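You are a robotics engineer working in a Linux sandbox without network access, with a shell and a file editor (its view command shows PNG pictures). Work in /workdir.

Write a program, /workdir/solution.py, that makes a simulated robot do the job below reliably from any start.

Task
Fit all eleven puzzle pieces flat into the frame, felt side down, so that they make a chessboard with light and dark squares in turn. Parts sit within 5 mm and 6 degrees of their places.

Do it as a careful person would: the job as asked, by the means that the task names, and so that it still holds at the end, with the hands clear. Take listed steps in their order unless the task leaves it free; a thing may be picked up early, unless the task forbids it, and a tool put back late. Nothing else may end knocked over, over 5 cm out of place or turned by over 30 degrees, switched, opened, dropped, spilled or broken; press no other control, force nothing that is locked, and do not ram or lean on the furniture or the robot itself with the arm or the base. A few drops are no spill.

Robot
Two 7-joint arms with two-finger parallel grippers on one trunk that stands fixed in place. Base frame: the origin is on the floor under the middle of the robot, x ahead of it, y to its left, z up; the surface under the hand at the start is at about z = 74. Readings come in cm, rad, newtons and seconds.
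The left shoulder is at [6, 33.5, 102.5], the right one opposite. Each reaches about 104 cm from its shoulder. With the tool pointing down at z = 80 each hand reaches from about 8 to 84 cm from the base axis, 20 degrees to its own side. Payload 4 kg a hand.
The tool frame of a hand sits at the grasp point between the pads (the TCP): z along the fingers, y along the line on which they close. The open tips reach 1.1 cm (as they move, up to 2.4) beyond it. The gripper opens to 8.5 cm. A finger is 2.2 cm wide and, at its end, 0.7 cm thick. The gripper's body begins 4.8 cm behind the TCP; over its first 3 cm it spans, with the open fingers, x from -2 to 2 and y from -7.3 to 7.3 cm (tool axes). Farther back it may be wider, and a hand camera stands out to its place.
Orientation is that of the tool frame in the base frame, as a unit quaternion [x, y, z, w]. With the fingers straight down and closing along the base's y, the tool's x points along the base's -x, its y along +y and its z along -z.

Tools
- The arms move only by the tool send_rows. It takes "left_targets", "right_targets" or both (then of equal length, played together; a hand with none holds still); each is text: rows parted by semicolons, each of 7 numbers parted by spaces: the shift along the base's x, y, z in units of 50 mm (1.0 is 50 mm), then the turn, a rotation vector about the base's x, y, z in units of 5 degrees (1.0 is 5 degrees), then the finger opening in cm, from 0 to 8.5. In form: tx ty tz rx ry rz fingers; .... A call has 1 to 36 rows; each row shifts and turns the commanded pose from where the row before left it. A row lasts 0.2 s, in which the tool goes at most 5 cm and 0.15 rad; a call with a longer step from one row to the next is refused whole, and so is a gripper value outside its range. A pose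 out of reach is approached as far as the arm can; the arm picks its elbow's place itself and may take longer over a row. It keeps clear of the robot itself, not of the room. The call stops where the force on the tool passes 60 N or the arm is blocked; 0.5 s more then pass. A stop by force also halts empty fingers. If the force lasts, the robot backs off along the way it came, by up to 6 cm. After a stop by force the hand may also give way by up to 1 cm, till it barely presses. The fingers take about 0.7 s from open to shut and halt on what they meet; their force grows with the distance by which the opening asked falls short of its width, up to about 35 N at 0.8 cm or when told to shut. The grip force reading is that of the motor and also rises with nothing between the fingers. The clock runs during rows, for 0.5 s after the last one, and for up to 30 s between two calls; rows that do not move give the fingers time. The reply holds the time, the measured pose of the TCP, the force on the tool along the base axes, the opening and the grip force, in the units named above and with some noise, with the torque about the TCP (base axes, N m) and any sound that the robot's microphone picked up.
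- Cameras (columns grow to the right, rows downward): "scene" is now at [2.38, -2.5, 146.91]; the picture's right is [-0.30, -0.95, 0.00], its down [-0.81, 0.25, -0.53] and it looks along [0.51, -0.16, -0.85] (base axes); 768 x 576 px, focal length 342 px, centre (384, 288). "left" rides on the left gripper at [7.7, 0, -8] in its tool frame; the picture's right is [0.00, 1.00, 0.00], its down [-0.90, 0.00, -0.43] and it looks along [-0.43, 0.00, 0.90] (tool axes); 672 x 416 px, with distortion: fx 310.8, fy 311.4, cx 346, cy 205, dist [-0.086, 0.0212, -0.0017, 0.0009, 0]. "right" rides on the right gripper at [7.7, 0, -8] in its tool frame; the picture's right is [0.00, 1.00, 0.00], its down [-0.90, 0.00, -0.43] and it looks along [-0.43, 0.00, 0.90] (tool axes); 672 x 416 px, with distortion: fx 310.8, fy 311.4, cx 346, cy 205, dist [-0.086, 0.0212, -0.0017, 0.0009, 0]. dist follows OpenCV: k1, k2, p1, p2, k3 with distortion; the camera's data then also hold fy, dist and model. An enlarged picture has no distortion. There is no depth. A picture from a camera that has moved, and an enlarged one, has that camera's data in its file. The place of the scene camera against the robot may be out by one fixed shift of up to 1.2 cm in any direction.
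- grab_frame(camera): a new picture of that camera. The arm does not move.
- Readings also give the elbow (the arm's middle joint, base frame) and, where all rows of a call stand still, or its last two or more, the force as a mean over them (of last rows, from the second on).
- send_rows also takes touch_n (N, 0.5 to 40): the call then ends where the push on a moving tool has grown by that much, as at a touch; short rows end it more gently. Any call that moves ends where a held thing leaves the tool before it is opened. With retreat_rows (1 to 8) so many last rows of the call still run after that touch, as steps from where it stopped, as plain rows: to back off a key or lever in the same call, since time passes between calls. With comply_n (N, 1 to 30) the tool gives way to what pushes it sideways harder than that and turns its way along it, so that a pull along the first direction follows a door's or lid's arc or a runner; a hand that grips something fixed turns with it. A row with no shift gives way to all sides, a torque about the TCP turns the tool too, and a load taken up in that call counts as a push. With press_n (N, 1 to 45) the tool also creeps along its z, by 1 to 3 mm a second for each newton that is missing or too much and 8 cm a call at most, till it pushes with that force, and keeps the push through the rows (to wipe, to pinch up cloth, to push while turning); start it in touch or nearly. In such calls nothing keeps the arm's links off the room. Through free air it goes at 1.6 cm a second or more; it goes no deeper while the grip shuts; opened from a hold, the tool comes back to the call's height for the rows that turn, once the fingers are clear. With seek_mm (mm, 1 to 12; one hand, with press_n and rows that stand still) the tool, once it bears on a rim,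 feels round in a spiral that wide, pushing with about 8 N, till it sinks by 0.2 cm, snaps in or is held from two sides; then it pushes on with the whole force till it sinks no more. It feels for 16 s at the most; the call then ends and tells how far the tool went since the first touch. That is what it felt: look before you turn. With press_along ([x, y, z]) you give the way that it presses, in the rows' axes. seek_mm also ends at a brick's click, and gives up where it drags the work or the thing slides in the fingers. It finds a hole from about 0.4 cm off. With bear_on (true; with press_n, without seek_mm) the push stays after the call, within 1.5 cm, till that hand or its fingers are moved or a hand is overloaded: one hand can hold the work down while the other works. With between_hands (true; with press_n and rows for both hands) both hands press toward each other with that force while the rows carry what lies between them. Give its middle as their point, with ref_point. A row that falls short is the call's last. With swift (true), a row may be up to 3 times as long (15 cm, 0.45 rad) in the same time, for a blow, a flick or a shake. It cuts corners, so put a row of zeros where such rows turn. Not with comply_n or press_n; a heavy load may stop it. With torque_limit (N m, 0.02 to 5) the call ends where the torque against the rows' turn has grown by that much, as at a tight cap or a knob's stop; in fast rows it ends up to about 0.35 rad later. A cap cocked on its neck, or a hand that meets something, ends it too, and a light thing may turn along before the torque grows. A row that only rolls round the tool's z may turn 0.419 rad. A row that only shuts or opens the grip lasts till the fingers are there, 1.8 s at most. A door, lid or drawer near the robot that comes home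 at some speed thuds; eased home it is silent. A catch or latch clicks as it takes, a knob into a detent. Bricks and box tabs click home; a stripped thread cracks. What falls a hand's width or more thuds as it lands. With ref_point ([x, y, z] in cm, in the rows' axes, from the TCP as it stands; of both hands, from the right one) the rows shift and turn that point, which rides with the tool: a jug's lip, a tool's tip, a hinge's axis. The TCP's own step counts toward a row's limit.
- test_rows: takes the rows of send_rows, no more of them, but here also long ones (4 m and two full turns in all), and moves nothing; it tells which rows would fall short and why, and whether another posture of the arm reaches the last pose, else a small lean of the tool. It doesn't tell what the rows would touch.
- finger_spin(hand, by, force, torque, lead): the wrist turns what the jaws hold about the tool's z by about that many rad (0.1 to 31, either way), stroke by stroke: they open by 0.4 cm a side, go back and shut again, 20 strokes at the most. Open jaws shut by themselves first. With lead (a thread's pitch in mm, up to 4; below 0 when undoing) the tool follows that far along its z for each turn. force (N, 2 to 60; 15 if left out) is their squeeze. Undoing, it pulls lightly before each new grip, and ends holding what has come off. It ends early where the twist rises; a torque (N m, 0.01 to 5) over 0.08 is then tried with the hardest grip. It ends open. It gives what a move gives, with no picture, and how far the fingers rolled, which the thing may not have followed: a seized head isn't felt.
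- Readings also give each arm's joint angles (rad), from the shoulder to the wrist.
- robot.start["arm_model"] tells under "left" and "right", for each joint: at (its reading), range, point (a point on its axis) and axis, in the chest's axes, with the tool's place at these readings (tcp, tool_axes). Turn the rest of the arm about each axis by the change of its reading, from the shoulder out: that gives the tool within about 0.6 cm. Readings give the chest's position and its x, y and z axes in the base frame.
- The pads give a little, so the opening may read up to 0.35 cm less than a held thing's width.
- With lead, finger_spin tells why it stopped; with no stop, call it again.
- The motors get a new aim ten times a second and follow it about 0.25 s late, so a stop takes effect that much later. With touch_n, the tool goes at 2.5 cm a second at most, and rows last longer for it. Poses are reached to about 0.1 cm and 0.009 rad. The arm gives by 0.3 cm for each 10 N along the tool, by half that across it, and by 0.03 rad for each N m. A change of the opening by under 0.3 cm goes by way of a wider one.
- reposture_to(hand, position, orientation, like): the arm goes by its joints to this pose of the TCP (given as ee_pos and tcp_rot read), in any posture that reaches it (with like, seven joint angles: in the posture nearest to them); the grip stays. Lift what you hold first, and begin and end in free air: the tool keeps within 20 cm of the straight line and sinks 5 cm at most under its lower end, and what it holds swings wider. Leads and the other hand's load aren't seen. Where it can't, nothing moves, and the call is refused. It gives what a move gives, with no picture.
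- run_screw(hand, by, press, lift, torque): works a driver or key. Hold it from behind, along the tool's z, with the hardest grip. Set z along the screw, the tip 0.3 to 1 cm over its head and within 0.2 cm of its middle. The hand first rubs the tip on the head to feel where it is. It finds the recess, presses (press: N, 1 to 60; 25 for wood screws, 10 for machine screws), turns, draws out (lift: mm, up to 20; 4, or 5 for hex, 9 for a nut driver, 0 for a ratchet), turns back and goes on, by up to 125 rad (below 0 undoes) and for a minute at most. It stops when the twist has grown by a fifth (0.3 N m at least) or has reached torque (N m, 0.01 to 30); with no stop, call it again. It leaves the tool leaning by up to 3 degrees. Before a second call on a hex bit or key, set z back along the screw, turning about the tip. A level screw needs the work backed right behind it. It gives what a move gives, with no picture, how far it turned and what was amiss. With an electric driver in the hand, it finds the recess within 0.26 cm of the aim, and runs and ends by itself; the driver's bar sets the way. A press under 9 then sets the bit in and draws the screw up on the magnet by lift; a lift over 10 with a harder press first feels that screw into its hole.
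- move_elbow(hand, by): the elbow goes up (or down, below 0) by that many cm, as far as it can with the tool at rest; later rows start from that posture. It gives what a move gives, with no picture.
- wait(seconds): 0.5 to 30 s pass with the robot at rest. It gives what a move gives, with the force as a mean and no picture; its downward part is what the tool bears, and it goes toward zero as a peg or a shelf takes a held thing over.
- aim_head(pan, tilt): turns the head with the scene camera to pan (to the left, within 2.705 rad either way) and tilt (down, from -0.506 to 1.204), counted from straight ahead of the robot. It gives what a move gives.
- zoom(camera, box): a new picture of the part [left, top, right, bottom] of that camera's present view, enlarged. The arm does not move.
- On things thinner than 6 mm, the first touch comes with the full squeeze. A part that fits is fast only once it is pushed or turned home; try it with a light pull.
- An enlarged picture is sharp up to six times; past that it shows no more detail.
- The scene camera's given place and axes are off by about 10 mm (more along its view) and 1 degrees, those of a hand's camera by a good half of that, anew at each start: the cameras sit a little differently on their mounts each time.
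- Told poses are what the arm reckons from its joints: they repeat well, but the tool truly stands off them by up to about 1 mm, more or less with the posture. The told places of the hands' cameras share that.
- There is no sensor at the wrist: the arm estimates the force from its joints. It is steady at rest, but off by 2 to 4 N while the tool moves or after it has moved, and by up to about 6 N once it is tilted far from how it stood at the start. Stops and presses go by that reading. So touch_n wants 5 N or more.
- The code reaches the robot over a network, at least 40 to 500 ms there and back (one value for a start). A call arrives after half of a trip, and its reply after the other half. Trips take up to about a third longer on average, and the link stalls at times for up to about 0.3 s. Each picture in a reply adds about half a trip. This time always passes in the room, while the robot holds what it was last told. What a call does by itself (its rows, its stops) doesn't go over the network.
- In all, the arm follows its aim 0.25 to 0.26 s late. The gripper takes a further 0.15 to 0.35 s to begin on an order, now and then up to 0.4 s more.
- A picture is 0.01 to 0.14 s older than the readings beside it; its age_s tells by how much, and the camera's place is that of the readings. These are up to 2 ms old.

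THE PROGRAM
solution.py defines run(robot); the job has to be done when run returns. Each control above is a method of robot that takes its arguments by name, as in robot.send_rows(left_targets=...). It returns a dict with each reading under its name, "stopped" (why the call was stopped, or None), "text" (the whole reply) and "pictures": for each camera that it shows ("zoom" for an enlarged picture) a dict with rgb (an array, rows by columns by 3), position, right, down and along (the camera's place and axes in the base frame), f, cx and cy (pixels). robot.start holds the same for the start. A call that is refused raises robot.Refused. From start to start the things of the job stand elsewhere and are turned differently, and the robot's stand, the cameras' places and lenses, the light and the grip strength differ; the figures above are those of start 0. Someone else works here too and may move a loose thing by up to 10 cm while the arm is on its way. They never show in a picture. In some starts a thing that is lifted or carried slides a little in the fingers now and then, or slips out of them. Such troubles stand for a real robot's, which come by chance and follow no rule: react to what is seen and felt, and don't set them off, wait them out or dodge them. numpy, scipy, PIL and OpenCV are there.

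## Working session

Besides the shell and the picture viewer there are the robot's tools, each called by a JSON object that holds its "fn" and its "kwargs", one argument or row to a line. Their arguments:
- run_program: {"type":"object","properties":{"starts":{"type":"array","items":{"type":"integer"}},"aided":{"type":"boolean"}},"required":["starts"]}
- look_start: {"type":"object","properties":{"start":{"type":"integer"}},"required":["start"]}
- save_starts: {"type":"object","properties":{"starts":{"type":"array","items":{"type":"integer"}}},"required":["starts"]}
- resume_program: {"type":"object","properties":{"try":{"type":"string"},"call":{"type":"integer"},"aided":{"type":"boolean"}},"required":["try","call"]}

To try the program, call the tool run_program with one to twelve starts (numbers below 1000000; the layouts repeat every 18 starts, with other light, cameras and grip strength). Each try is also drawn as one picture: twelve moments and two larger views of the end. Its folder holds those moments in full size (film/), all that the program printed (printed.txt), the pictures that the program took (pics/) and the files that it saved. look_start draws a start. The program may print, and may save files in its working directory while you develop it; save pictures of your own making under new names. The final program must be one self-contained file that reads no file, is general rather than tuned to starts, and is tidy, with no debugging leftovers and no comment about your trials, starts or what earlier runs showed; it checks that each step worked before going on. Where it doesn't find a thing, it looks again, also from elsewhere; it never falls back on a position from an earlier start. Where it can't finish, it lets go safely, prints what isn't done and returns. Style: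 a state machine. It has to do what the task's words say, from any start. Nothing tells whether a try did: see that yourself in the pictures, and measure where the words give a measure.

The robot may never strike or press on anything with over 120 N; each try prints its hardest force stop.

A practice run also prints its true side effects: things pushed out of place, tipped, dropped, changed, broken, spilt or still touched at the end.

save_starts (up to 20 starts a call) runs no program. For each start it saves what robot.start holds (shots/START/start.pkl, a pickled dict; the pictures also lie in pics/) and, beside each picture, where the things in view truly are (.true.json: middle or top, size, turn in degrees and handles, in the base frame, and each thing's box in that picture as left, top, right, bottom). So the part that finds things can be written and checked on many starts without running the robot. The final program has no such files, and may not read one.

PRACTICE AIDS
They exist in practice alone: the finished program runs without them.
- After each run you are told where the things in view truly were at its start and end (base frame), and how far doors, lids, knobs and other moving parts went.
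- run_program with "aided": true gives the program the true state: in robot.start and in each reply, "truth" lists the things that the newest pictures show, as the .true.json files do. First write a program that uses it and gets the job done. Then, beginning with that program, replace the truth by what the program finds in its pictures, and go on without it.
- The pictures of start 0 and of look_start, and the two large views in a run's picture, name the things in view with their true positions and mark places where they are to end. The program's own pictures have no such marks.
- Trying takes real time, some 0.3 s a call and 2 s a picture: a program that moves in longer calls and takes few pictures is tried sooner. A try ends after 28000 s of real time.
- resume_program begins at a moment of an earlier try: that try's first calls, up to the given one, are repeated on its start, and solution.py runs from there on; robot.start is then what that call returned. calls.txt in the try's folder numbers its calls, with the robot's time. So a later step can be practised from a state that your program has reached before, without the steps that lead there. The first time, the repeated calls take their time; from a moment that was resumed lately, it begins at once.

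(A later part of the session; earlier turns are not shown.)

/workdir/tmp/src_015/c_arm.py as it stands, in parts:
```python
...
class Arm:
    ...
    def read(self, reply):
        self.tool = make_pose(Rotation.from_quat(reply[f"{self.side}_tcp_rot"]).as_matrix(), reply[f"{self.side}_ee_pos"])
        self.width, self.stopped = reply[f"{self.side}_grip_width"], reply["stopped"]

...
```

```bash
cd /workdir && sed -n 270,520p src/f_job.py; cat dev/tail.py; cat dev/brief.sh
```

```text
                break
            self.index = self.move.index
            if self.planner.carrying_way(self.move, self.world.loose[self.index]) is not None:
                return True
            self.planner.note_failure(self.move)
        return False

    def make_room(self):
        """Have a seated piece drawn back first if it stands in the way of the next one."""
        world = self.world
        _, gap = world.puzzle.best_pose(self.index, world.seated, alone=True)
        if world.seated and gap < (PLAY / 2 if self.index in self.stuck else TOO_TIGHT):
            intruder = world.puzzle.intruder(self.index, world.seated)
            if self.nudges[intruder] < 3:
                self.index = intruder
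                return State.NUDGE
        return State.APPROACH

    def approach(self):
        """Hover over the piece, see that it is still there, and try the whole way out."""
        world, (index, arm, _, grip, _) = self.world, self.move
        expected = world.loose[index]
        if not self.travel(arm, raised(expected @ grip.tool, HOVER)):
            self.planner.note_failure(self.move)
            return State.PLAN
        pose = world.see_again(arm.look(), index)
        if pose is None:
            self.planner.note_failure(self.move)
            self.last_seen = world.loose.pop(index)
            return State.SEARCH
        world.loose[index] = pose
        shift, turn = mismatch(expected, pose)
        if shift > 1.0 or turn > 7 * DEG:
            return State.PLAN
        way = self.planner.carrying_way(self.move, pose)
        end = raised(self.planner.goal(self.move), FLOOR - CARRY)
        if way is None or not arm.reaches([pose @ grip.tool, *way, end @ grip.tool]):
            self.planner.note_failure(self.move)
            return State.PLAN
        return State.GRASP

    def grasp(self):
        world, (index, arm, _, grip, _) = self.world, self.move
        tool = world.loose[index] @ grip.tool
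        above = raised(tool, grip.depth + 0.4)
        arm.set_fingers(grip.width + OPEN_BY)
        down = arm.move(above) and arm.settle(above) and arm.feel(tool, step=0.2)
        self.held = self.gripped = np.linalg.inv(grip.tool)
        self.entries = 0
        pose = world.loose.pop(index)
        if down:
            arm.set_fingers(grip.width - 1.3)
        if not down or not arm.holds(grip):
            self.planner.note_failure(self.move)
            arm.set_fingers(grip.width + OPEN_BY)
            arm.lift(HOVER)
            self.held, self.last_seen = None, pose
            return State.SEARCH
        arm.lift(self.planner.lifted(index, pose)[2, 3] - pose[2, 3])
        return State.CARRY if arm.holds(grip) else State.SLIPPED

    def carry(self):
        arrived = self.go(self.arm, self.tool_for(self.planner.goal(self.move)), self.load(), 2.5, self.index)
        if not arrived or not self.arm.holds(self.move.grip):
            return self.trouble()
        if self.move.spot is None:
            return State.ALIGN
        return State.TIP_OVER if slope_of(self.move.spot) > DEG else State.SET_DOWN

    def see_both(self):
        """Measure the held piece and the board in one picture; gives the piece's pose in the frame."""
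        view = self.arm.look()
        if not self.see_held(view):
            return None
        piece = self.arm.tool @ self.held
        board = self.world.see_board(view, [(piece, self.world.shapes[self.index].boxes)])
        if board is None:
            return None
        self.board = board
        return between(board, piece)

    def align(self):
        """Bring the piece just over its place, level and with the widest gaps."""
        world, arm = self.world, self.arm
        corners = world.shapes[self.index].corners
        for _ in range(5):
            pose = self.see_both()
            if pose is None:
                return self.refind_frame()
            entry, gap = world.puzzle.best_pose(self.index, world.seated, alone=True)
            if self.entries >= (2 if gap < TOO_TIGHT else len(ENTRY_TRIES)):
                self.stuck.add(self.index)
                break
            entry = flat_pose(*ENTRY_TRIES[self.entries][:2], THICK + 0.35) @ entry
            error = np.linalg.norm((place(entry, corners) - place(pose, corners))[:, :2], axis=1).max()
            if not arm.settle(self.tool_for(self.board @ entry)) or not arm.holds(self.move.grip):
                return self.trouble()
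            if error < 0.2:
                return State.INSERT
        return self.trouble()

    def refind_frame(self):
        """Look for the frame from higher up, with the piece in the hand."""
        world, arm = self.world, self.arm
        known = world.frame
        arm.lift(10)
        if arm.holds(self.move.grip):
            solids = [(arm.tool @ self.held, world.shapes[self.index].boxes)]
            if world.find_frame(arm.look(), known[:3, 3], 13, solids) and mismatch(known, world.frame)[0] > 0.3:
                return State.CARRY
        return self.trouble()

    def insert(self):
        """Lower the piece between its neighbours as far as the fingers allow, and slide it home."""
        world, arm, drop = self.world, self.arm, self.planner.drop(self.move)
        start = arm.tool
        height = between(self.board, arm.tool @ self.held)[2, 3] - SEAT
        arm.feel(raised(start, max(drop, 0.15) - height), ENTRY_TRIES[self.entries][2])
        if not arm.holds(self.move.grip):
            return State.SLIPPED
        pose = self.see_both()
        if pose is None or world.rise(self.index, pose) > max(drop, 0.15) + 0.3:
            self.entries += 1
            arm.move(raised(start, 0.5), 1.0)
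            return State.ALIGN if arm.holds(self.move.grip) else State.SLIPPED
        home = self.board @ world.puzzle.best_pose(self.index, world.seated)[0]
        if arm.feel(self.tool_for(raised(home, max(drop, 0.15))), step=0.1) and not drop:
            arm.feel(self.tool_for(raised(home, -0.05)), step=0.08)
        return State.RELEASE

    def release(self):
        self.open_and_rise()
        return State.VERIFY

    def set_down(self):
        """Put the piece level on a free spot of the table."""
        arm = self.arm
        self.see_held(arm.look())
        arm.move(self.tool_for(raised(self.move.spot, THICK + 0.4)))
        self.let_go()
        if abs(self.last_seen[2, 3] - self.move.spot[2, 3]) > 0.4:
            return State.SEARCH
        self.world.loose[self.index] = flattened(self.last_seen, self.world.table + THICK)
        return State.PLAN

    def verify(self):
        """See that the piece lies flat in its place."""
        world, index = self.world, self.index
        view = self.arm.look()
        board = world.see_board(view, [(self.last_seen, world.shapes[index].boxes)])
        if board is None:
            return State.SEARCH
        guess = between(board, self.last_seen)
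        fit = (world.see_piece(view, index, board @ flattened(guess, SEAT), RESTING)
               or world.see_piece(view, index, self.last_seen, ANY_WAY))
        if not fit:
            return State.SEARCH
        world.file(index, between(board, fit.pose))
        print(f"{len(world.seated)} of {len(PATTERNS)} pieces lie in their places.")
        return State.PLAN

    # Putting things right.

    def nudge(self):
        """Bear down on a piece with both fingertips and draw it along, home or out of a tight spot."""
        world, index = self.world, self.index
        self.nudges[index] += 1
        pose = world.poses()[index]
        goal = self.planner.nudged(index, pose)
        arm, tool, opening = self.planner.best_touch(index, pose)
        if not self.travel(arm, raised(tool, HOVER), opening):
            return State.PLAN
        self.last_seen = pose
        if arm.move(raised(tool, 0.6)) and not arm.feel(raised(tool, -1.0)):
            arm.follow([goal @ between(pose, arm.tool)], 0.1, press_n=10, press_along=[0, 0, -1])
            self.last_seen = goal
        arm.lift(HOVER)
        world.forget(index)
        return State.VERIFY

    def tip_over(self):
        """Stand a tumbled piece aslant on the table, so that it falls on its felt when the hand is drawn away."""
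        self.arm.move(self.tool_for(raised(self.move.spot, 1.0)), 1.5)
        self.let_go()
        return State.SEARCH

    def slipped(self):
        print(f"Piece {PATTERNS[self.index]} slipped in the fingers or out of them.")
        self.let_go()
        return State.SEARCH

    def seek(self, point, radius):
        """Look for the piece in work round a point, from four sides unless it is seen to lie flat on the table."""
        world, index, views = self.world, self.index, []
        for view in self.look_round(point, 23, 4):
            if not views and world.over_frame(point, 8):
                world.see_board(view)
            views.append(view)
            fit = world.find_on_table(view, index, point, radius)
            if fit and world.lies_free(index, fit.pose) and world.evidence(views, index).bears_out(fit.pose):
                world.loose[index] = fit.pose
                return True
        pose = world.find_anyhow(views, index, point, radius) if views else None
        if pose is not None:
            world.file(index, between(world.frame, pose))
        return pose is not None

    def search(self):
        """Look round where the piece was last seen, and then all over the table."""
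        return State.PLAN if self.seek(np.r_[self.last_seen[:2, 3], self.world.table + THICK], 12) else State.SURVEY

    def sweep(self):
        """Go over the frame and the table with the hand cameras for a piece that the head camera does not show."""
        world = self.world
        grid = square_grid(MAP_MIDDLE, world.table + THICK, 2, 22).reshape(-1, 3)
        points = sorted(grid[map_values(world.table_top, grid)], key=lambda point: np.linalg.norm(point - world.frame[:3, 3]))
        if any(self.seek(point, 13) for point in [world.frame[:3, 3] + SEAT * UP, *points]):
            return State.SURVEY         # the head camera may have taken the piece for clutter
        self.swept.add((self.index, bool(world.loose)))
        return State.PLAN

    def inspect(self):
        """Measure the frame and every piece in it anew."""
        world, known = self.world, self.world.frame
        view = next(self.look_round(known[:3, 3] + SEAT * UP, 21, 3), None)
        if view is None:
            return State.SURVEY
        board = world.see_board(view)
        if board is None:
            if not world.find_frame(view, known[:3, 3], 13):
                return State.SURVEY
            if mismatch(known, world.frame)[0] > 0.5 or mismatch(known, world.frame)[1] > 3 * DEG:
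                return State.INSPECT
            board = world.frame
        for index, pose in list(world.seated.items()):
            fit = world.see_piece(view, index, board @ pose, RESTING)
            world.forget(index)
            if fit:
                world.file(index, between(board, fit.pose))
        world.in_doubt = False
        return State.DONE if len(world.seated) == len(PATTERNS) else State.PLAN


def run(robot):
    Job(robot).run()


# ===== development logging (not part of the final program) =====
import pickle as _pk, time as _time, traceback as _tb
np.set_printoptions(precision=2, suppress=True, linewidth=220)
_LOG = []
_F = []
def _log(*a):
    _F.append(' '.join(str(x) for x in a))
class _Rec:
    def __init__(s, robot):
        s._r = robot; s.start = robot.start; s.Refused = robot.Refused; s.truth = robot.start.get('truth'); s.n = 0; s.last = robot.start
        _LOG.append(('start', {}, robot.start))
    def __getattr__(s, name):
        def call(**k):
            s.n += 1
            try:
                r = getattr(s._r, name)(**k)
            except s.Refused as e:
                _log('   !! refused', s.n, name, e); _LOG.append((name, k, 'REFUSED ' + str(e))); raise
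            q = dict(r)
            q['pictures'] = {c: {**p, 'rgb': cv2.imencode('.png', np.asarray(p['rgb']))[1].tobytes()} for c, p in (r.get('pictures') or {}).items()}
            _LOG.append((name, k, q))
            if r.get('truth'): s.truth = r['truth']
            if 'left_ee_pos' in r: s.last = r
            extra = [l for l in r['text'].split('\n') if l.strip() and not l.startswith(('left_', 'right_', 'chest', 'head', 'clock')) and 'joints allow' not in l]
            if name == 'test_rows':
                if 'fall short' in r['text']: _log('   !! test', s.n, r['text'][:260])
            elif name in ('send_rows', 'reposture_to') and (r['stopped'] or extra):
                side = 'left' if 'left_targets' in k or k.get('hand') == 'left' else 'right'
                _log('   #', s.n, name, 'z%.2f' % r[side + '_ee_pos'][2], 'F', r[side + '_contact_force'], 'g', r[side + '_grip_width'], str(r['stopped'])[:110], str(extra)[:200] if not r['stopped'] else str([e for e in extra if 'sound' in e.lower() or 'hear' in e.lower()]))
            return r
        return call
def _ps(p):
    return '(%.2f %.2f %.2f y%.1f s%.1f)' % (*p[:3, 3], yaw_of(p) / DEG, slope_of(p) / DEG)
def _off(w, i, p):
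    o = w.puzzle.offset(i, p); return '[%+.2f %+.2f %+.1fd z%+.2f s%.1f]' % (o[0], o[1], o[2] / DEG, p[2, 3] - SEAT, slope_of(p) / DEG)
def _wrap(cls, name, after):
    f = getattr(cls, name)
    def g(self, *a, **k):
        r = f(self, *a, **k); after(self, r, *a, **k); return r
    setattr(cls, name, g)
def _truth(job, i):
    ts = [t for t in (job.robot.truth or []) if t['name'] == 'puzzle piece']
    p = job.world.poses().get(i)
    if not ts or p is None: return ''
    t = min(ts, key=lambda t: np.linalg.norm(np.array(t['centre'][:2]) - p[:2, 3]))
    return 'truth %s y%s t%s' % (t['centre'], t['yaw'], t['tilt'])
_T0 = _time.time()
def _state(name):
    f = getattr(Job, name)
    def g(self):
        n0 = self.robot.n
        r = f(self); w = self.world; x = ''
        if name == 'plan' and r is State.APPROACH:
            m = self.move; x = 'piece %d %s w%.1f lean%.0f depth%.2f drop%.2f spot %s at %s' % (m.index, m.arm.side, m.grip.width, np.arcsin(m.grip.tool[2, 0]) / DEG, m.grip.depth, -1 if m.number is None else self.planner.drop(m), m.spot is not None and _ps(m.spot), _ps(w.loose[m.index]))
        elif name in ('approach', 'search', 'sweep', 'set_down') and self.index in w.poses(): x = _ps(w.poses()[self.index]) + ' ' + _truth(self, self.index)
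        elif name == 'survey': x = 'frame %s missing %s' % (_ps(w.frame), w.missing())
        elif name == 'calibrate': x = 'table %.3f ' % w.table + ' '.join(str(untwist(a.mount) * [1, 1, 1, 57.3, 57.3, 57.3]) for a in self.arms)
        elif name == 'find_frame': x = _ps(w.frame) + ' head ' + str(untwist(self.head_mount) * [1, 1, 1, 57.3, 57.3, 57.3])
        elif name in ('verify', 'inspect'): x = ' '.join('%d:%+.2f,%+.2f,%+.1f' % (i, *(w.puzzle.offset(i, p) * [1, 1, 57.3])) for i, p in w.seated.items()) + ' ' + _truth(self, self.index)
        if name in ('approach', 'carry'):
            a = self.arm; x += ' q %s model %s' % (np.array(self.robot.last[a.side + '_joint angles']), np.array(a.posture(a.tool)))
        if r is State.NUDGE: x = 'piece %d' % self.index
        if name == 'grasp': x = 'width %.2f' % self.arm.width
        _log('%s->%s calls %d-%d t%.0f r%.0f' % (name.upper(), r.name, n0 + 1, self.robot.n, self.robot.last['clock'], _time.time() - _T0), x)
        return r
    setattr(Job, name, g)
for _s in State:
    if _s is not State.DONE: _state(_s.name.lower())
_wrap(Job, 'see_both', lambda j, r: _log('   both', j.robot.n, r is not None and _off(j.world, j.index, r), 'inhand', untwist(j.move.grip.tool @ j.held) * [1, 1, 1, 57.3, 57.3, 57.3], 'board', j.board is not None and _ps(j.board)))
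_wrap(World, 'file', lambda w, r, i, p: _log('   file', i, _off(w, i, p), i in w.seated))
_wrap(Puzzle, 'best_pose', lambda z, r, i, seated, alone=False: _log('   best', 'alone' if alone else 'all', z.offset(i, r[0]) * [1, 1, 57.3], 'gap %.3f' % r[1]))
_wrap(Planner, 'nudged', lambda z, r, i, p: _log('   nudged', i, _off(z.world, i, between(z.world.frame, p)), '->', _off(z.world, i, between(z.world.frame, r))))
_wrap(World, 'find_anyhow', lambda w, r, views, i, *a: _log('   anyhow', i, len(views), r is not None, _ps(w.debug[0]), 'score %.1f/%.1f' % (w.debug[1][0][0], w.debug[1][2].sum()), 'slack %.1f' % (w.debug[1][1] - .6 * w.debug[1][2] + .4).min(), w.debug[2][:4]) if hasattr(w, 'debug') else None)
_SNAP = []
_look = Arm.look
def _looking(a):
    v = _look(a); j = _JOB[0]; w = j.world
    _SNAP.append(dict(n=a.robot.n, side=a.side, mount=a.mount, tool=a.tool, solids=v.solids, table=w.table, frame=w.frame, loose=dict(w.loose), seated=dict(w.seated), index=j.index, held=j.held, gripped=j.gripped, last_seen=j.last_seen, grip=j.move and tuple(j.move.grip)))
    return v
Arm.look = _looking
_JOB = []
_sm = solve_mount
def solve_mount(s, t):
    r = _sm(s, t); _log('   mount', len(s), untwist(r[0]) * [1, 1, 1, 57.3, 57.3, 57.3], _ps(r[1]), 'worst %.1f' % r[2]); return r
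def run(robot):
    try:
        _JOB.append(Job(_Rec(robot))); _JOB[0].run()
    except Exception:
        _log(_tb.format_exc()); print(_tb.format_exc()[-500:])
    finally:
        open('dev_log.txt', 'w').write('\n'.join(_F) + '\n')
        _pk.dump(_LOG, open('dev_log.pkl', 'wb')); _pk.dump((_SNAP, _JOB[0].world.clutter.astype(np.float16), _JOB[0].world.table_top), open('dev_snap.pkl', 'wb'))
#!/bin/bash
# unusual events of runs
for r in "$@"; do echo "== $r"; grep -E "SPOIL|anyhow|TIP_OVER->|DROP|SEARCH->|APPROACH->(PLAN|SEARCH)|GRASP->S|INSERT->[^R]|ALIGN->[^I]|CARRY->S[^E]|SET_DOWN->|VERIFY->[^P]|False|NUDGE|nudged|!!|#|SWEEP|SURVEY->|CALIBRATE->|Trace|Error|INSPECT" /workdir/runs/$r/dev_log.txt | grep -v "^PLAN->APPROACH" | sed -E 's/ q \[.*//; s/the force on the tool changed.*/touch/; s/the held thing left.*/left/; s/calls //; s/ t[0-9]+ r[0-9]+//; s/^(INSPECT->\S+ \S+).*/\1/; s/ +/ /g' | grep -v "g 0.0 stopped" | cut -c1-140; done
```

```bash
cd /workdir && cp -r src tmp/src_015b && awk 'length>120 {print FILENAME":"FNR": "length}' src/*.py; cat > dev/unused.py <<'E'
import ast,sys,re,glob
src=''.join(open(f).read() for f in sorted(glob.glob('/workdir/src/*.py')))
t=ast.parse(src)
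names=set()
for n in ast.walk(t):
    if isinstance(n,(ast.FunctionDef,ast.ClassDef)): names.add(n.name)
    elif isinstance(n,ast.Name) and isinstance(n.ctx,ast.Store): names.add(n.id)
    elif isinstance(n,ast.Attribute) and isinstance(n.ctx,ast.Store): names.add(n.attr)
    elif isinstance(n,ast.alias): names.add(n.asname or n.name)
    elif isinstance(n,ast.arg): names.add(n.arg)
loads=set()
for n in ast.walk(t):
    if isinstance(n,ast.Name) and isinstance(n.ctx,ast.Load): loads.add(n.id)
    elif isinstance(n,ast.Attribute) and isinstance(n.ctx,ast.Load): loads.add(n.attr)
print(sorted(names-loads))
# locals and arguments never read in their function
for f in ast.walk(t):
    if isinstance(f,ast.FunctionDef):
        st={n.id for n in ast.walk(f) if isinstance(n,ast.Name) and isinstance(n.ctx,ast.Store)}|{a.arg for a in f.args.args}
        ld={n.id for n in ast.walk(f) if isinstance(n,ast.Name) and isinstance(n.ctx,ast.Load)}
        if st-ld-{'_'}: print(f.name,st-ld-{'_'})
E
python dev/unused.py; cat dev/shift.py dev/drop.py; cat dev/lib.py; nproc; df -h /workdir | tail -1; du -sh runs
```

```text
src/a_geometry.py:348: 122
src/b_vision.py:89: 121
src/b_vision.py:96: 128
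src/b_vision.py:163: 123
src/b_vision.py:194: 124
src/b_vision.py:195: 123
src/b_vision.py:216: 137
src/b_vision.py:234: 127
src/c_arm.py:49: 122
src/c_arm.py:71: 122
src/d_world.py:63: 127
src/d_world.py:148: 123
src/d_world.py:181: 127
src/d_world.py:197: 125
src/d_world.py:207: 134
src/d_world.py:237: 121
src/d_world.py:251: 121
src/e_plan.py:40: 130
src/e_plan.py:64: 125
src/e_plan.py:75: 124
src/e_plan.py:77: 125
src/e_plan.py:138: 125
src/e_plan.py:194: 124
src/e_plan.py:198: 125
src/f_job.py:94: 123
src/f_job.py:485: 126
['_', '__init__', 'align', 'approach', 'calibrate', 'carry', 'debug', 'grasp', 'insert', 'inspect', 'nudge', 'plan', 'release', 'search', 'set_down', 'slipped', 'survey', 'sweep', 'tip_over', 'verify']


# ===== development: corrupt what the program knows, as if things had been moved =====
_done = set()
def _once(key, cond):
    if key in _done or not cond: return False
    _done.add(key); _log('!! CORRUPT', key); return True
_carry, _plan = Job.carry, Job.plan
def _shifted(p, x, y, a): return flat_pose(p[0, 3] + x, p[1, 3] + y, p[2, 3], yaw_of(p) + a * DEG)
def _carry2(j):
    w = j.world; n = len(w.seated)
    for k, d in ((0, (-6, 7, 4)), (3, (2.0, 0.1, 0)), (5, (-7, -7, -20)), (7, (0.3, -3.9, 0)), (9, (1, 1, 3))):
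        if _once(('frame', k, d), n == k and j.move.spot is None): w.frame = w.frame @ flat_pose(d[0], d[1], 0, d[2] * DEG)
    return _carry(j)
def _plan2(j):
    w = j.world; n = len(w.seated)
    if _once('forget', n == 2): w.loose.pop(max(w.loose, key=lambda i: w.loose[i][1, 3]))
    if _once('far', n == 6):
        for i in w.loose: w.loose[i] = _shifted(w.loose[i], 0, 19 if w.loose[i][1, 3] > -8 else 0, 40) if w.loose[i][1, 3] > -8 else w.loose[i]
    return _plan(j)
Job.carry, Job.plan = _carry2, _plan2


# ===== development: deliberate drops, to practise the recovery =====
_carry = Job.carry
_dropped = set()
def _dropping(self):
    w, arm = self.world, self.arm
    if self.move.spot is not None or self.index in _dropped: return _carry(self)
    _dropped.add(self.index)
    rng = np.random.default_rng(int(abs(self.robot.start['left_ee_pos'][0]) * 100 + self.robot.start['pictures']['scene']['rgb'][::50, ::50].sum()) + self.index)
    kind = ('loose', 'rim', 'slot', 'board', 'slot', 'rim', 'board', 'slot', 'board', 'slot', 'slot')[len(_dropped) - 1]
    for _ in range(12):
        g = self.planner.goal(self.move); yaw = yaw_of(g) + rng.uniform(-40, 40) * DEG; z = g[2, 3]; tilt = rng.uniform(-15, 15) * DEG
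        if kind == 'loose':
            others = sorted(w.loose.values(), key=lambda p: np.linalg.norm(p[:2, 3] - arm.tool[:2, 3]))
            xy = others[rng.integers(3)][:2, 3] + rng.uniform(-2.5, 2.5, 2); yaw = yaw_of(arm.tool @ self.held) + rng.uniform(-40, 40) * DEG
        elif kind == 'rim':
            n = np.array(SIDES[rng.integers(4)]); xy = place(w.frame, np.r_[n * rng.uniform(7, 11) + n[::-1] * rng.uniform(-8, 8), 0][None])[0, :2]
        elif kind == 'board':
            xy = place(w.frame, np.r_[rng.uniform(-6, 6, 2), 0][None])[0, :2]
        else:
            a = rng.uniform(0, 6.28); xy = g[:2, 3] + rng.uniform(0.2, 0.8) * np.array([np.cos(a), np.sin(a)]); yaw = yaw_of(g) + rng.uniform(-4, 4) * DEG; tilt = 0; z -= 0.3
        tool = self.tool_for(flat_pose(*xy, z + 4 * abs(np.sin(tilt)), yaw)) @ twist([0, 0, 0, 0, tilt, 0])
        if arm.strain(tool) < 50 and self.go(arm, tool, self.load(), 2.5, self.index): break
        if not arm.holds(self.move.grip): return State.SLIPPED
    _log('DROP', kind, self.index, _off(w, self.index, between(w.frame, arm.tool @ self.held)))
    arm.set_fingers(self.move.grip.width + 0.5); arm.set_fingers(self.move.grip.width - 1.3)
    return State.SLIPPED
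Job.carry = _dropping
import glob,pickle,json,time,sys
exec(''.join(open(f).read() for f in sorted(glob.glob('/workdir/src/[a-y]_*.py'))))
np.set_printoptions(precision=3,suppress=True,linewidth=200)
def draw(view,fits,scale=1):
    im=cv2.resize(view.rgb[...,::-1].astype(np.uint8),None,fx=scale,fy=scale,interpolation=cv2.INTER_CUBIC)
    for pose,edges,marks in fits:
        for p in view.project(place(pose,edges[:,:3])): cv2.circle(im,tuple(np.rint((p+.5)*scale-.5).astype(int)),1,(0,0,255),-1)
        for p in marks.pixels: cv2.circle(im,tuple(np.rint((p+.5)*scale-.5).astype(int)),1,(0,255,0),-1)
    return im
def load_log(run):
    L=pickle.load(open(f'/workdir/runs/{run}/dev_log.pkl','rb'))
    for name,k,r in L[1:]:
        if isinstance(r,dict):
            for p in r['pictures'].values(): p['rgb']=cv2.imdecode(np.frombuffer(p['rgb'],np.uint8),cv2.IMREAD_UNCHANGED)
    return L
def hand_view(L,n,mount=np.eye(4)):
    side=L[n][1]['camera']
    r=next(x[2] for x in L[n::-1] if isinstance(x[2],dict) and side+'_ee_pos' in x[2] and (x[0]=='start' or side+'_targets' in x[1] or x[1].get('hand')==side))
    tool=make_pose(Rotation.from_quat(r[side+'_tcp_rot']).as_matrix(),r[side+'_ee_pos'])
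    v=View(L[n][2]['pictures']['zoom'],mount,[hand_boxes(tool,r[side+'_grip_width'])]); v.tool=tool
    return v
def sheet(ims,path,cols=2):
    h,w=ims[0].shape[:2]; ims=[cv2.resize(i,(w,h)) for i in ims]
    ims=ims+[np.zeros_like(ims[0])]*(-len(ims)%cols)
    cv2.imwrite(path,np.vstack([np.hstack(ims[i:i+cols]) for i in range(0,len(ims),cols)]))
def mnt(v): return twist(np.array(v)*[1,1,1,DEG,DEG,DEG])
def zooms(L,a=0,b=10**6): return [n for n,x in enumerate(L) if a<=n<=b and x[0]=='zoom' and x[1]['camera']!='scene']
def load_snap(run):
    S,clutter,top=pickle.load(open(f'/workdir/runs/{run}/dev_snap.pkl','rb'))
    return {s['n']:s for s in S},clutter.astype(np.float32),top
def restore(W,L,s):
    W.table,W.frame,W.loose,W.seated=s['table'],s['frame'],dict(s['loose']),dict(s['seated'])
    v=View(L[s['n']][2]['pictures']['zoom'],s['mount'],s['solids']); v.tool=s['tool']; return v
def overlay(v,items,scale=2,gain=1.3):
    im=cv2.resize(np.clip(v.rgb[...,::-1]*gain,0,255).astype(np.uint8),None,fx=scale,fy=scale,interpolation=cv2.INTER_CUBIC)
    for pts,col in items:
        px=pts if pts.shape[1]==2 else v.project(pts)
        for p in px:
            if abs(p).max()<5000: cv2.circle(im,tuple(np.rint((p+.5)*scale-.5).astype(int)),1,col,-1)
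    return im
2
/dev/vda        252G  5.0G   77G   7% /
2.7G	runs
```

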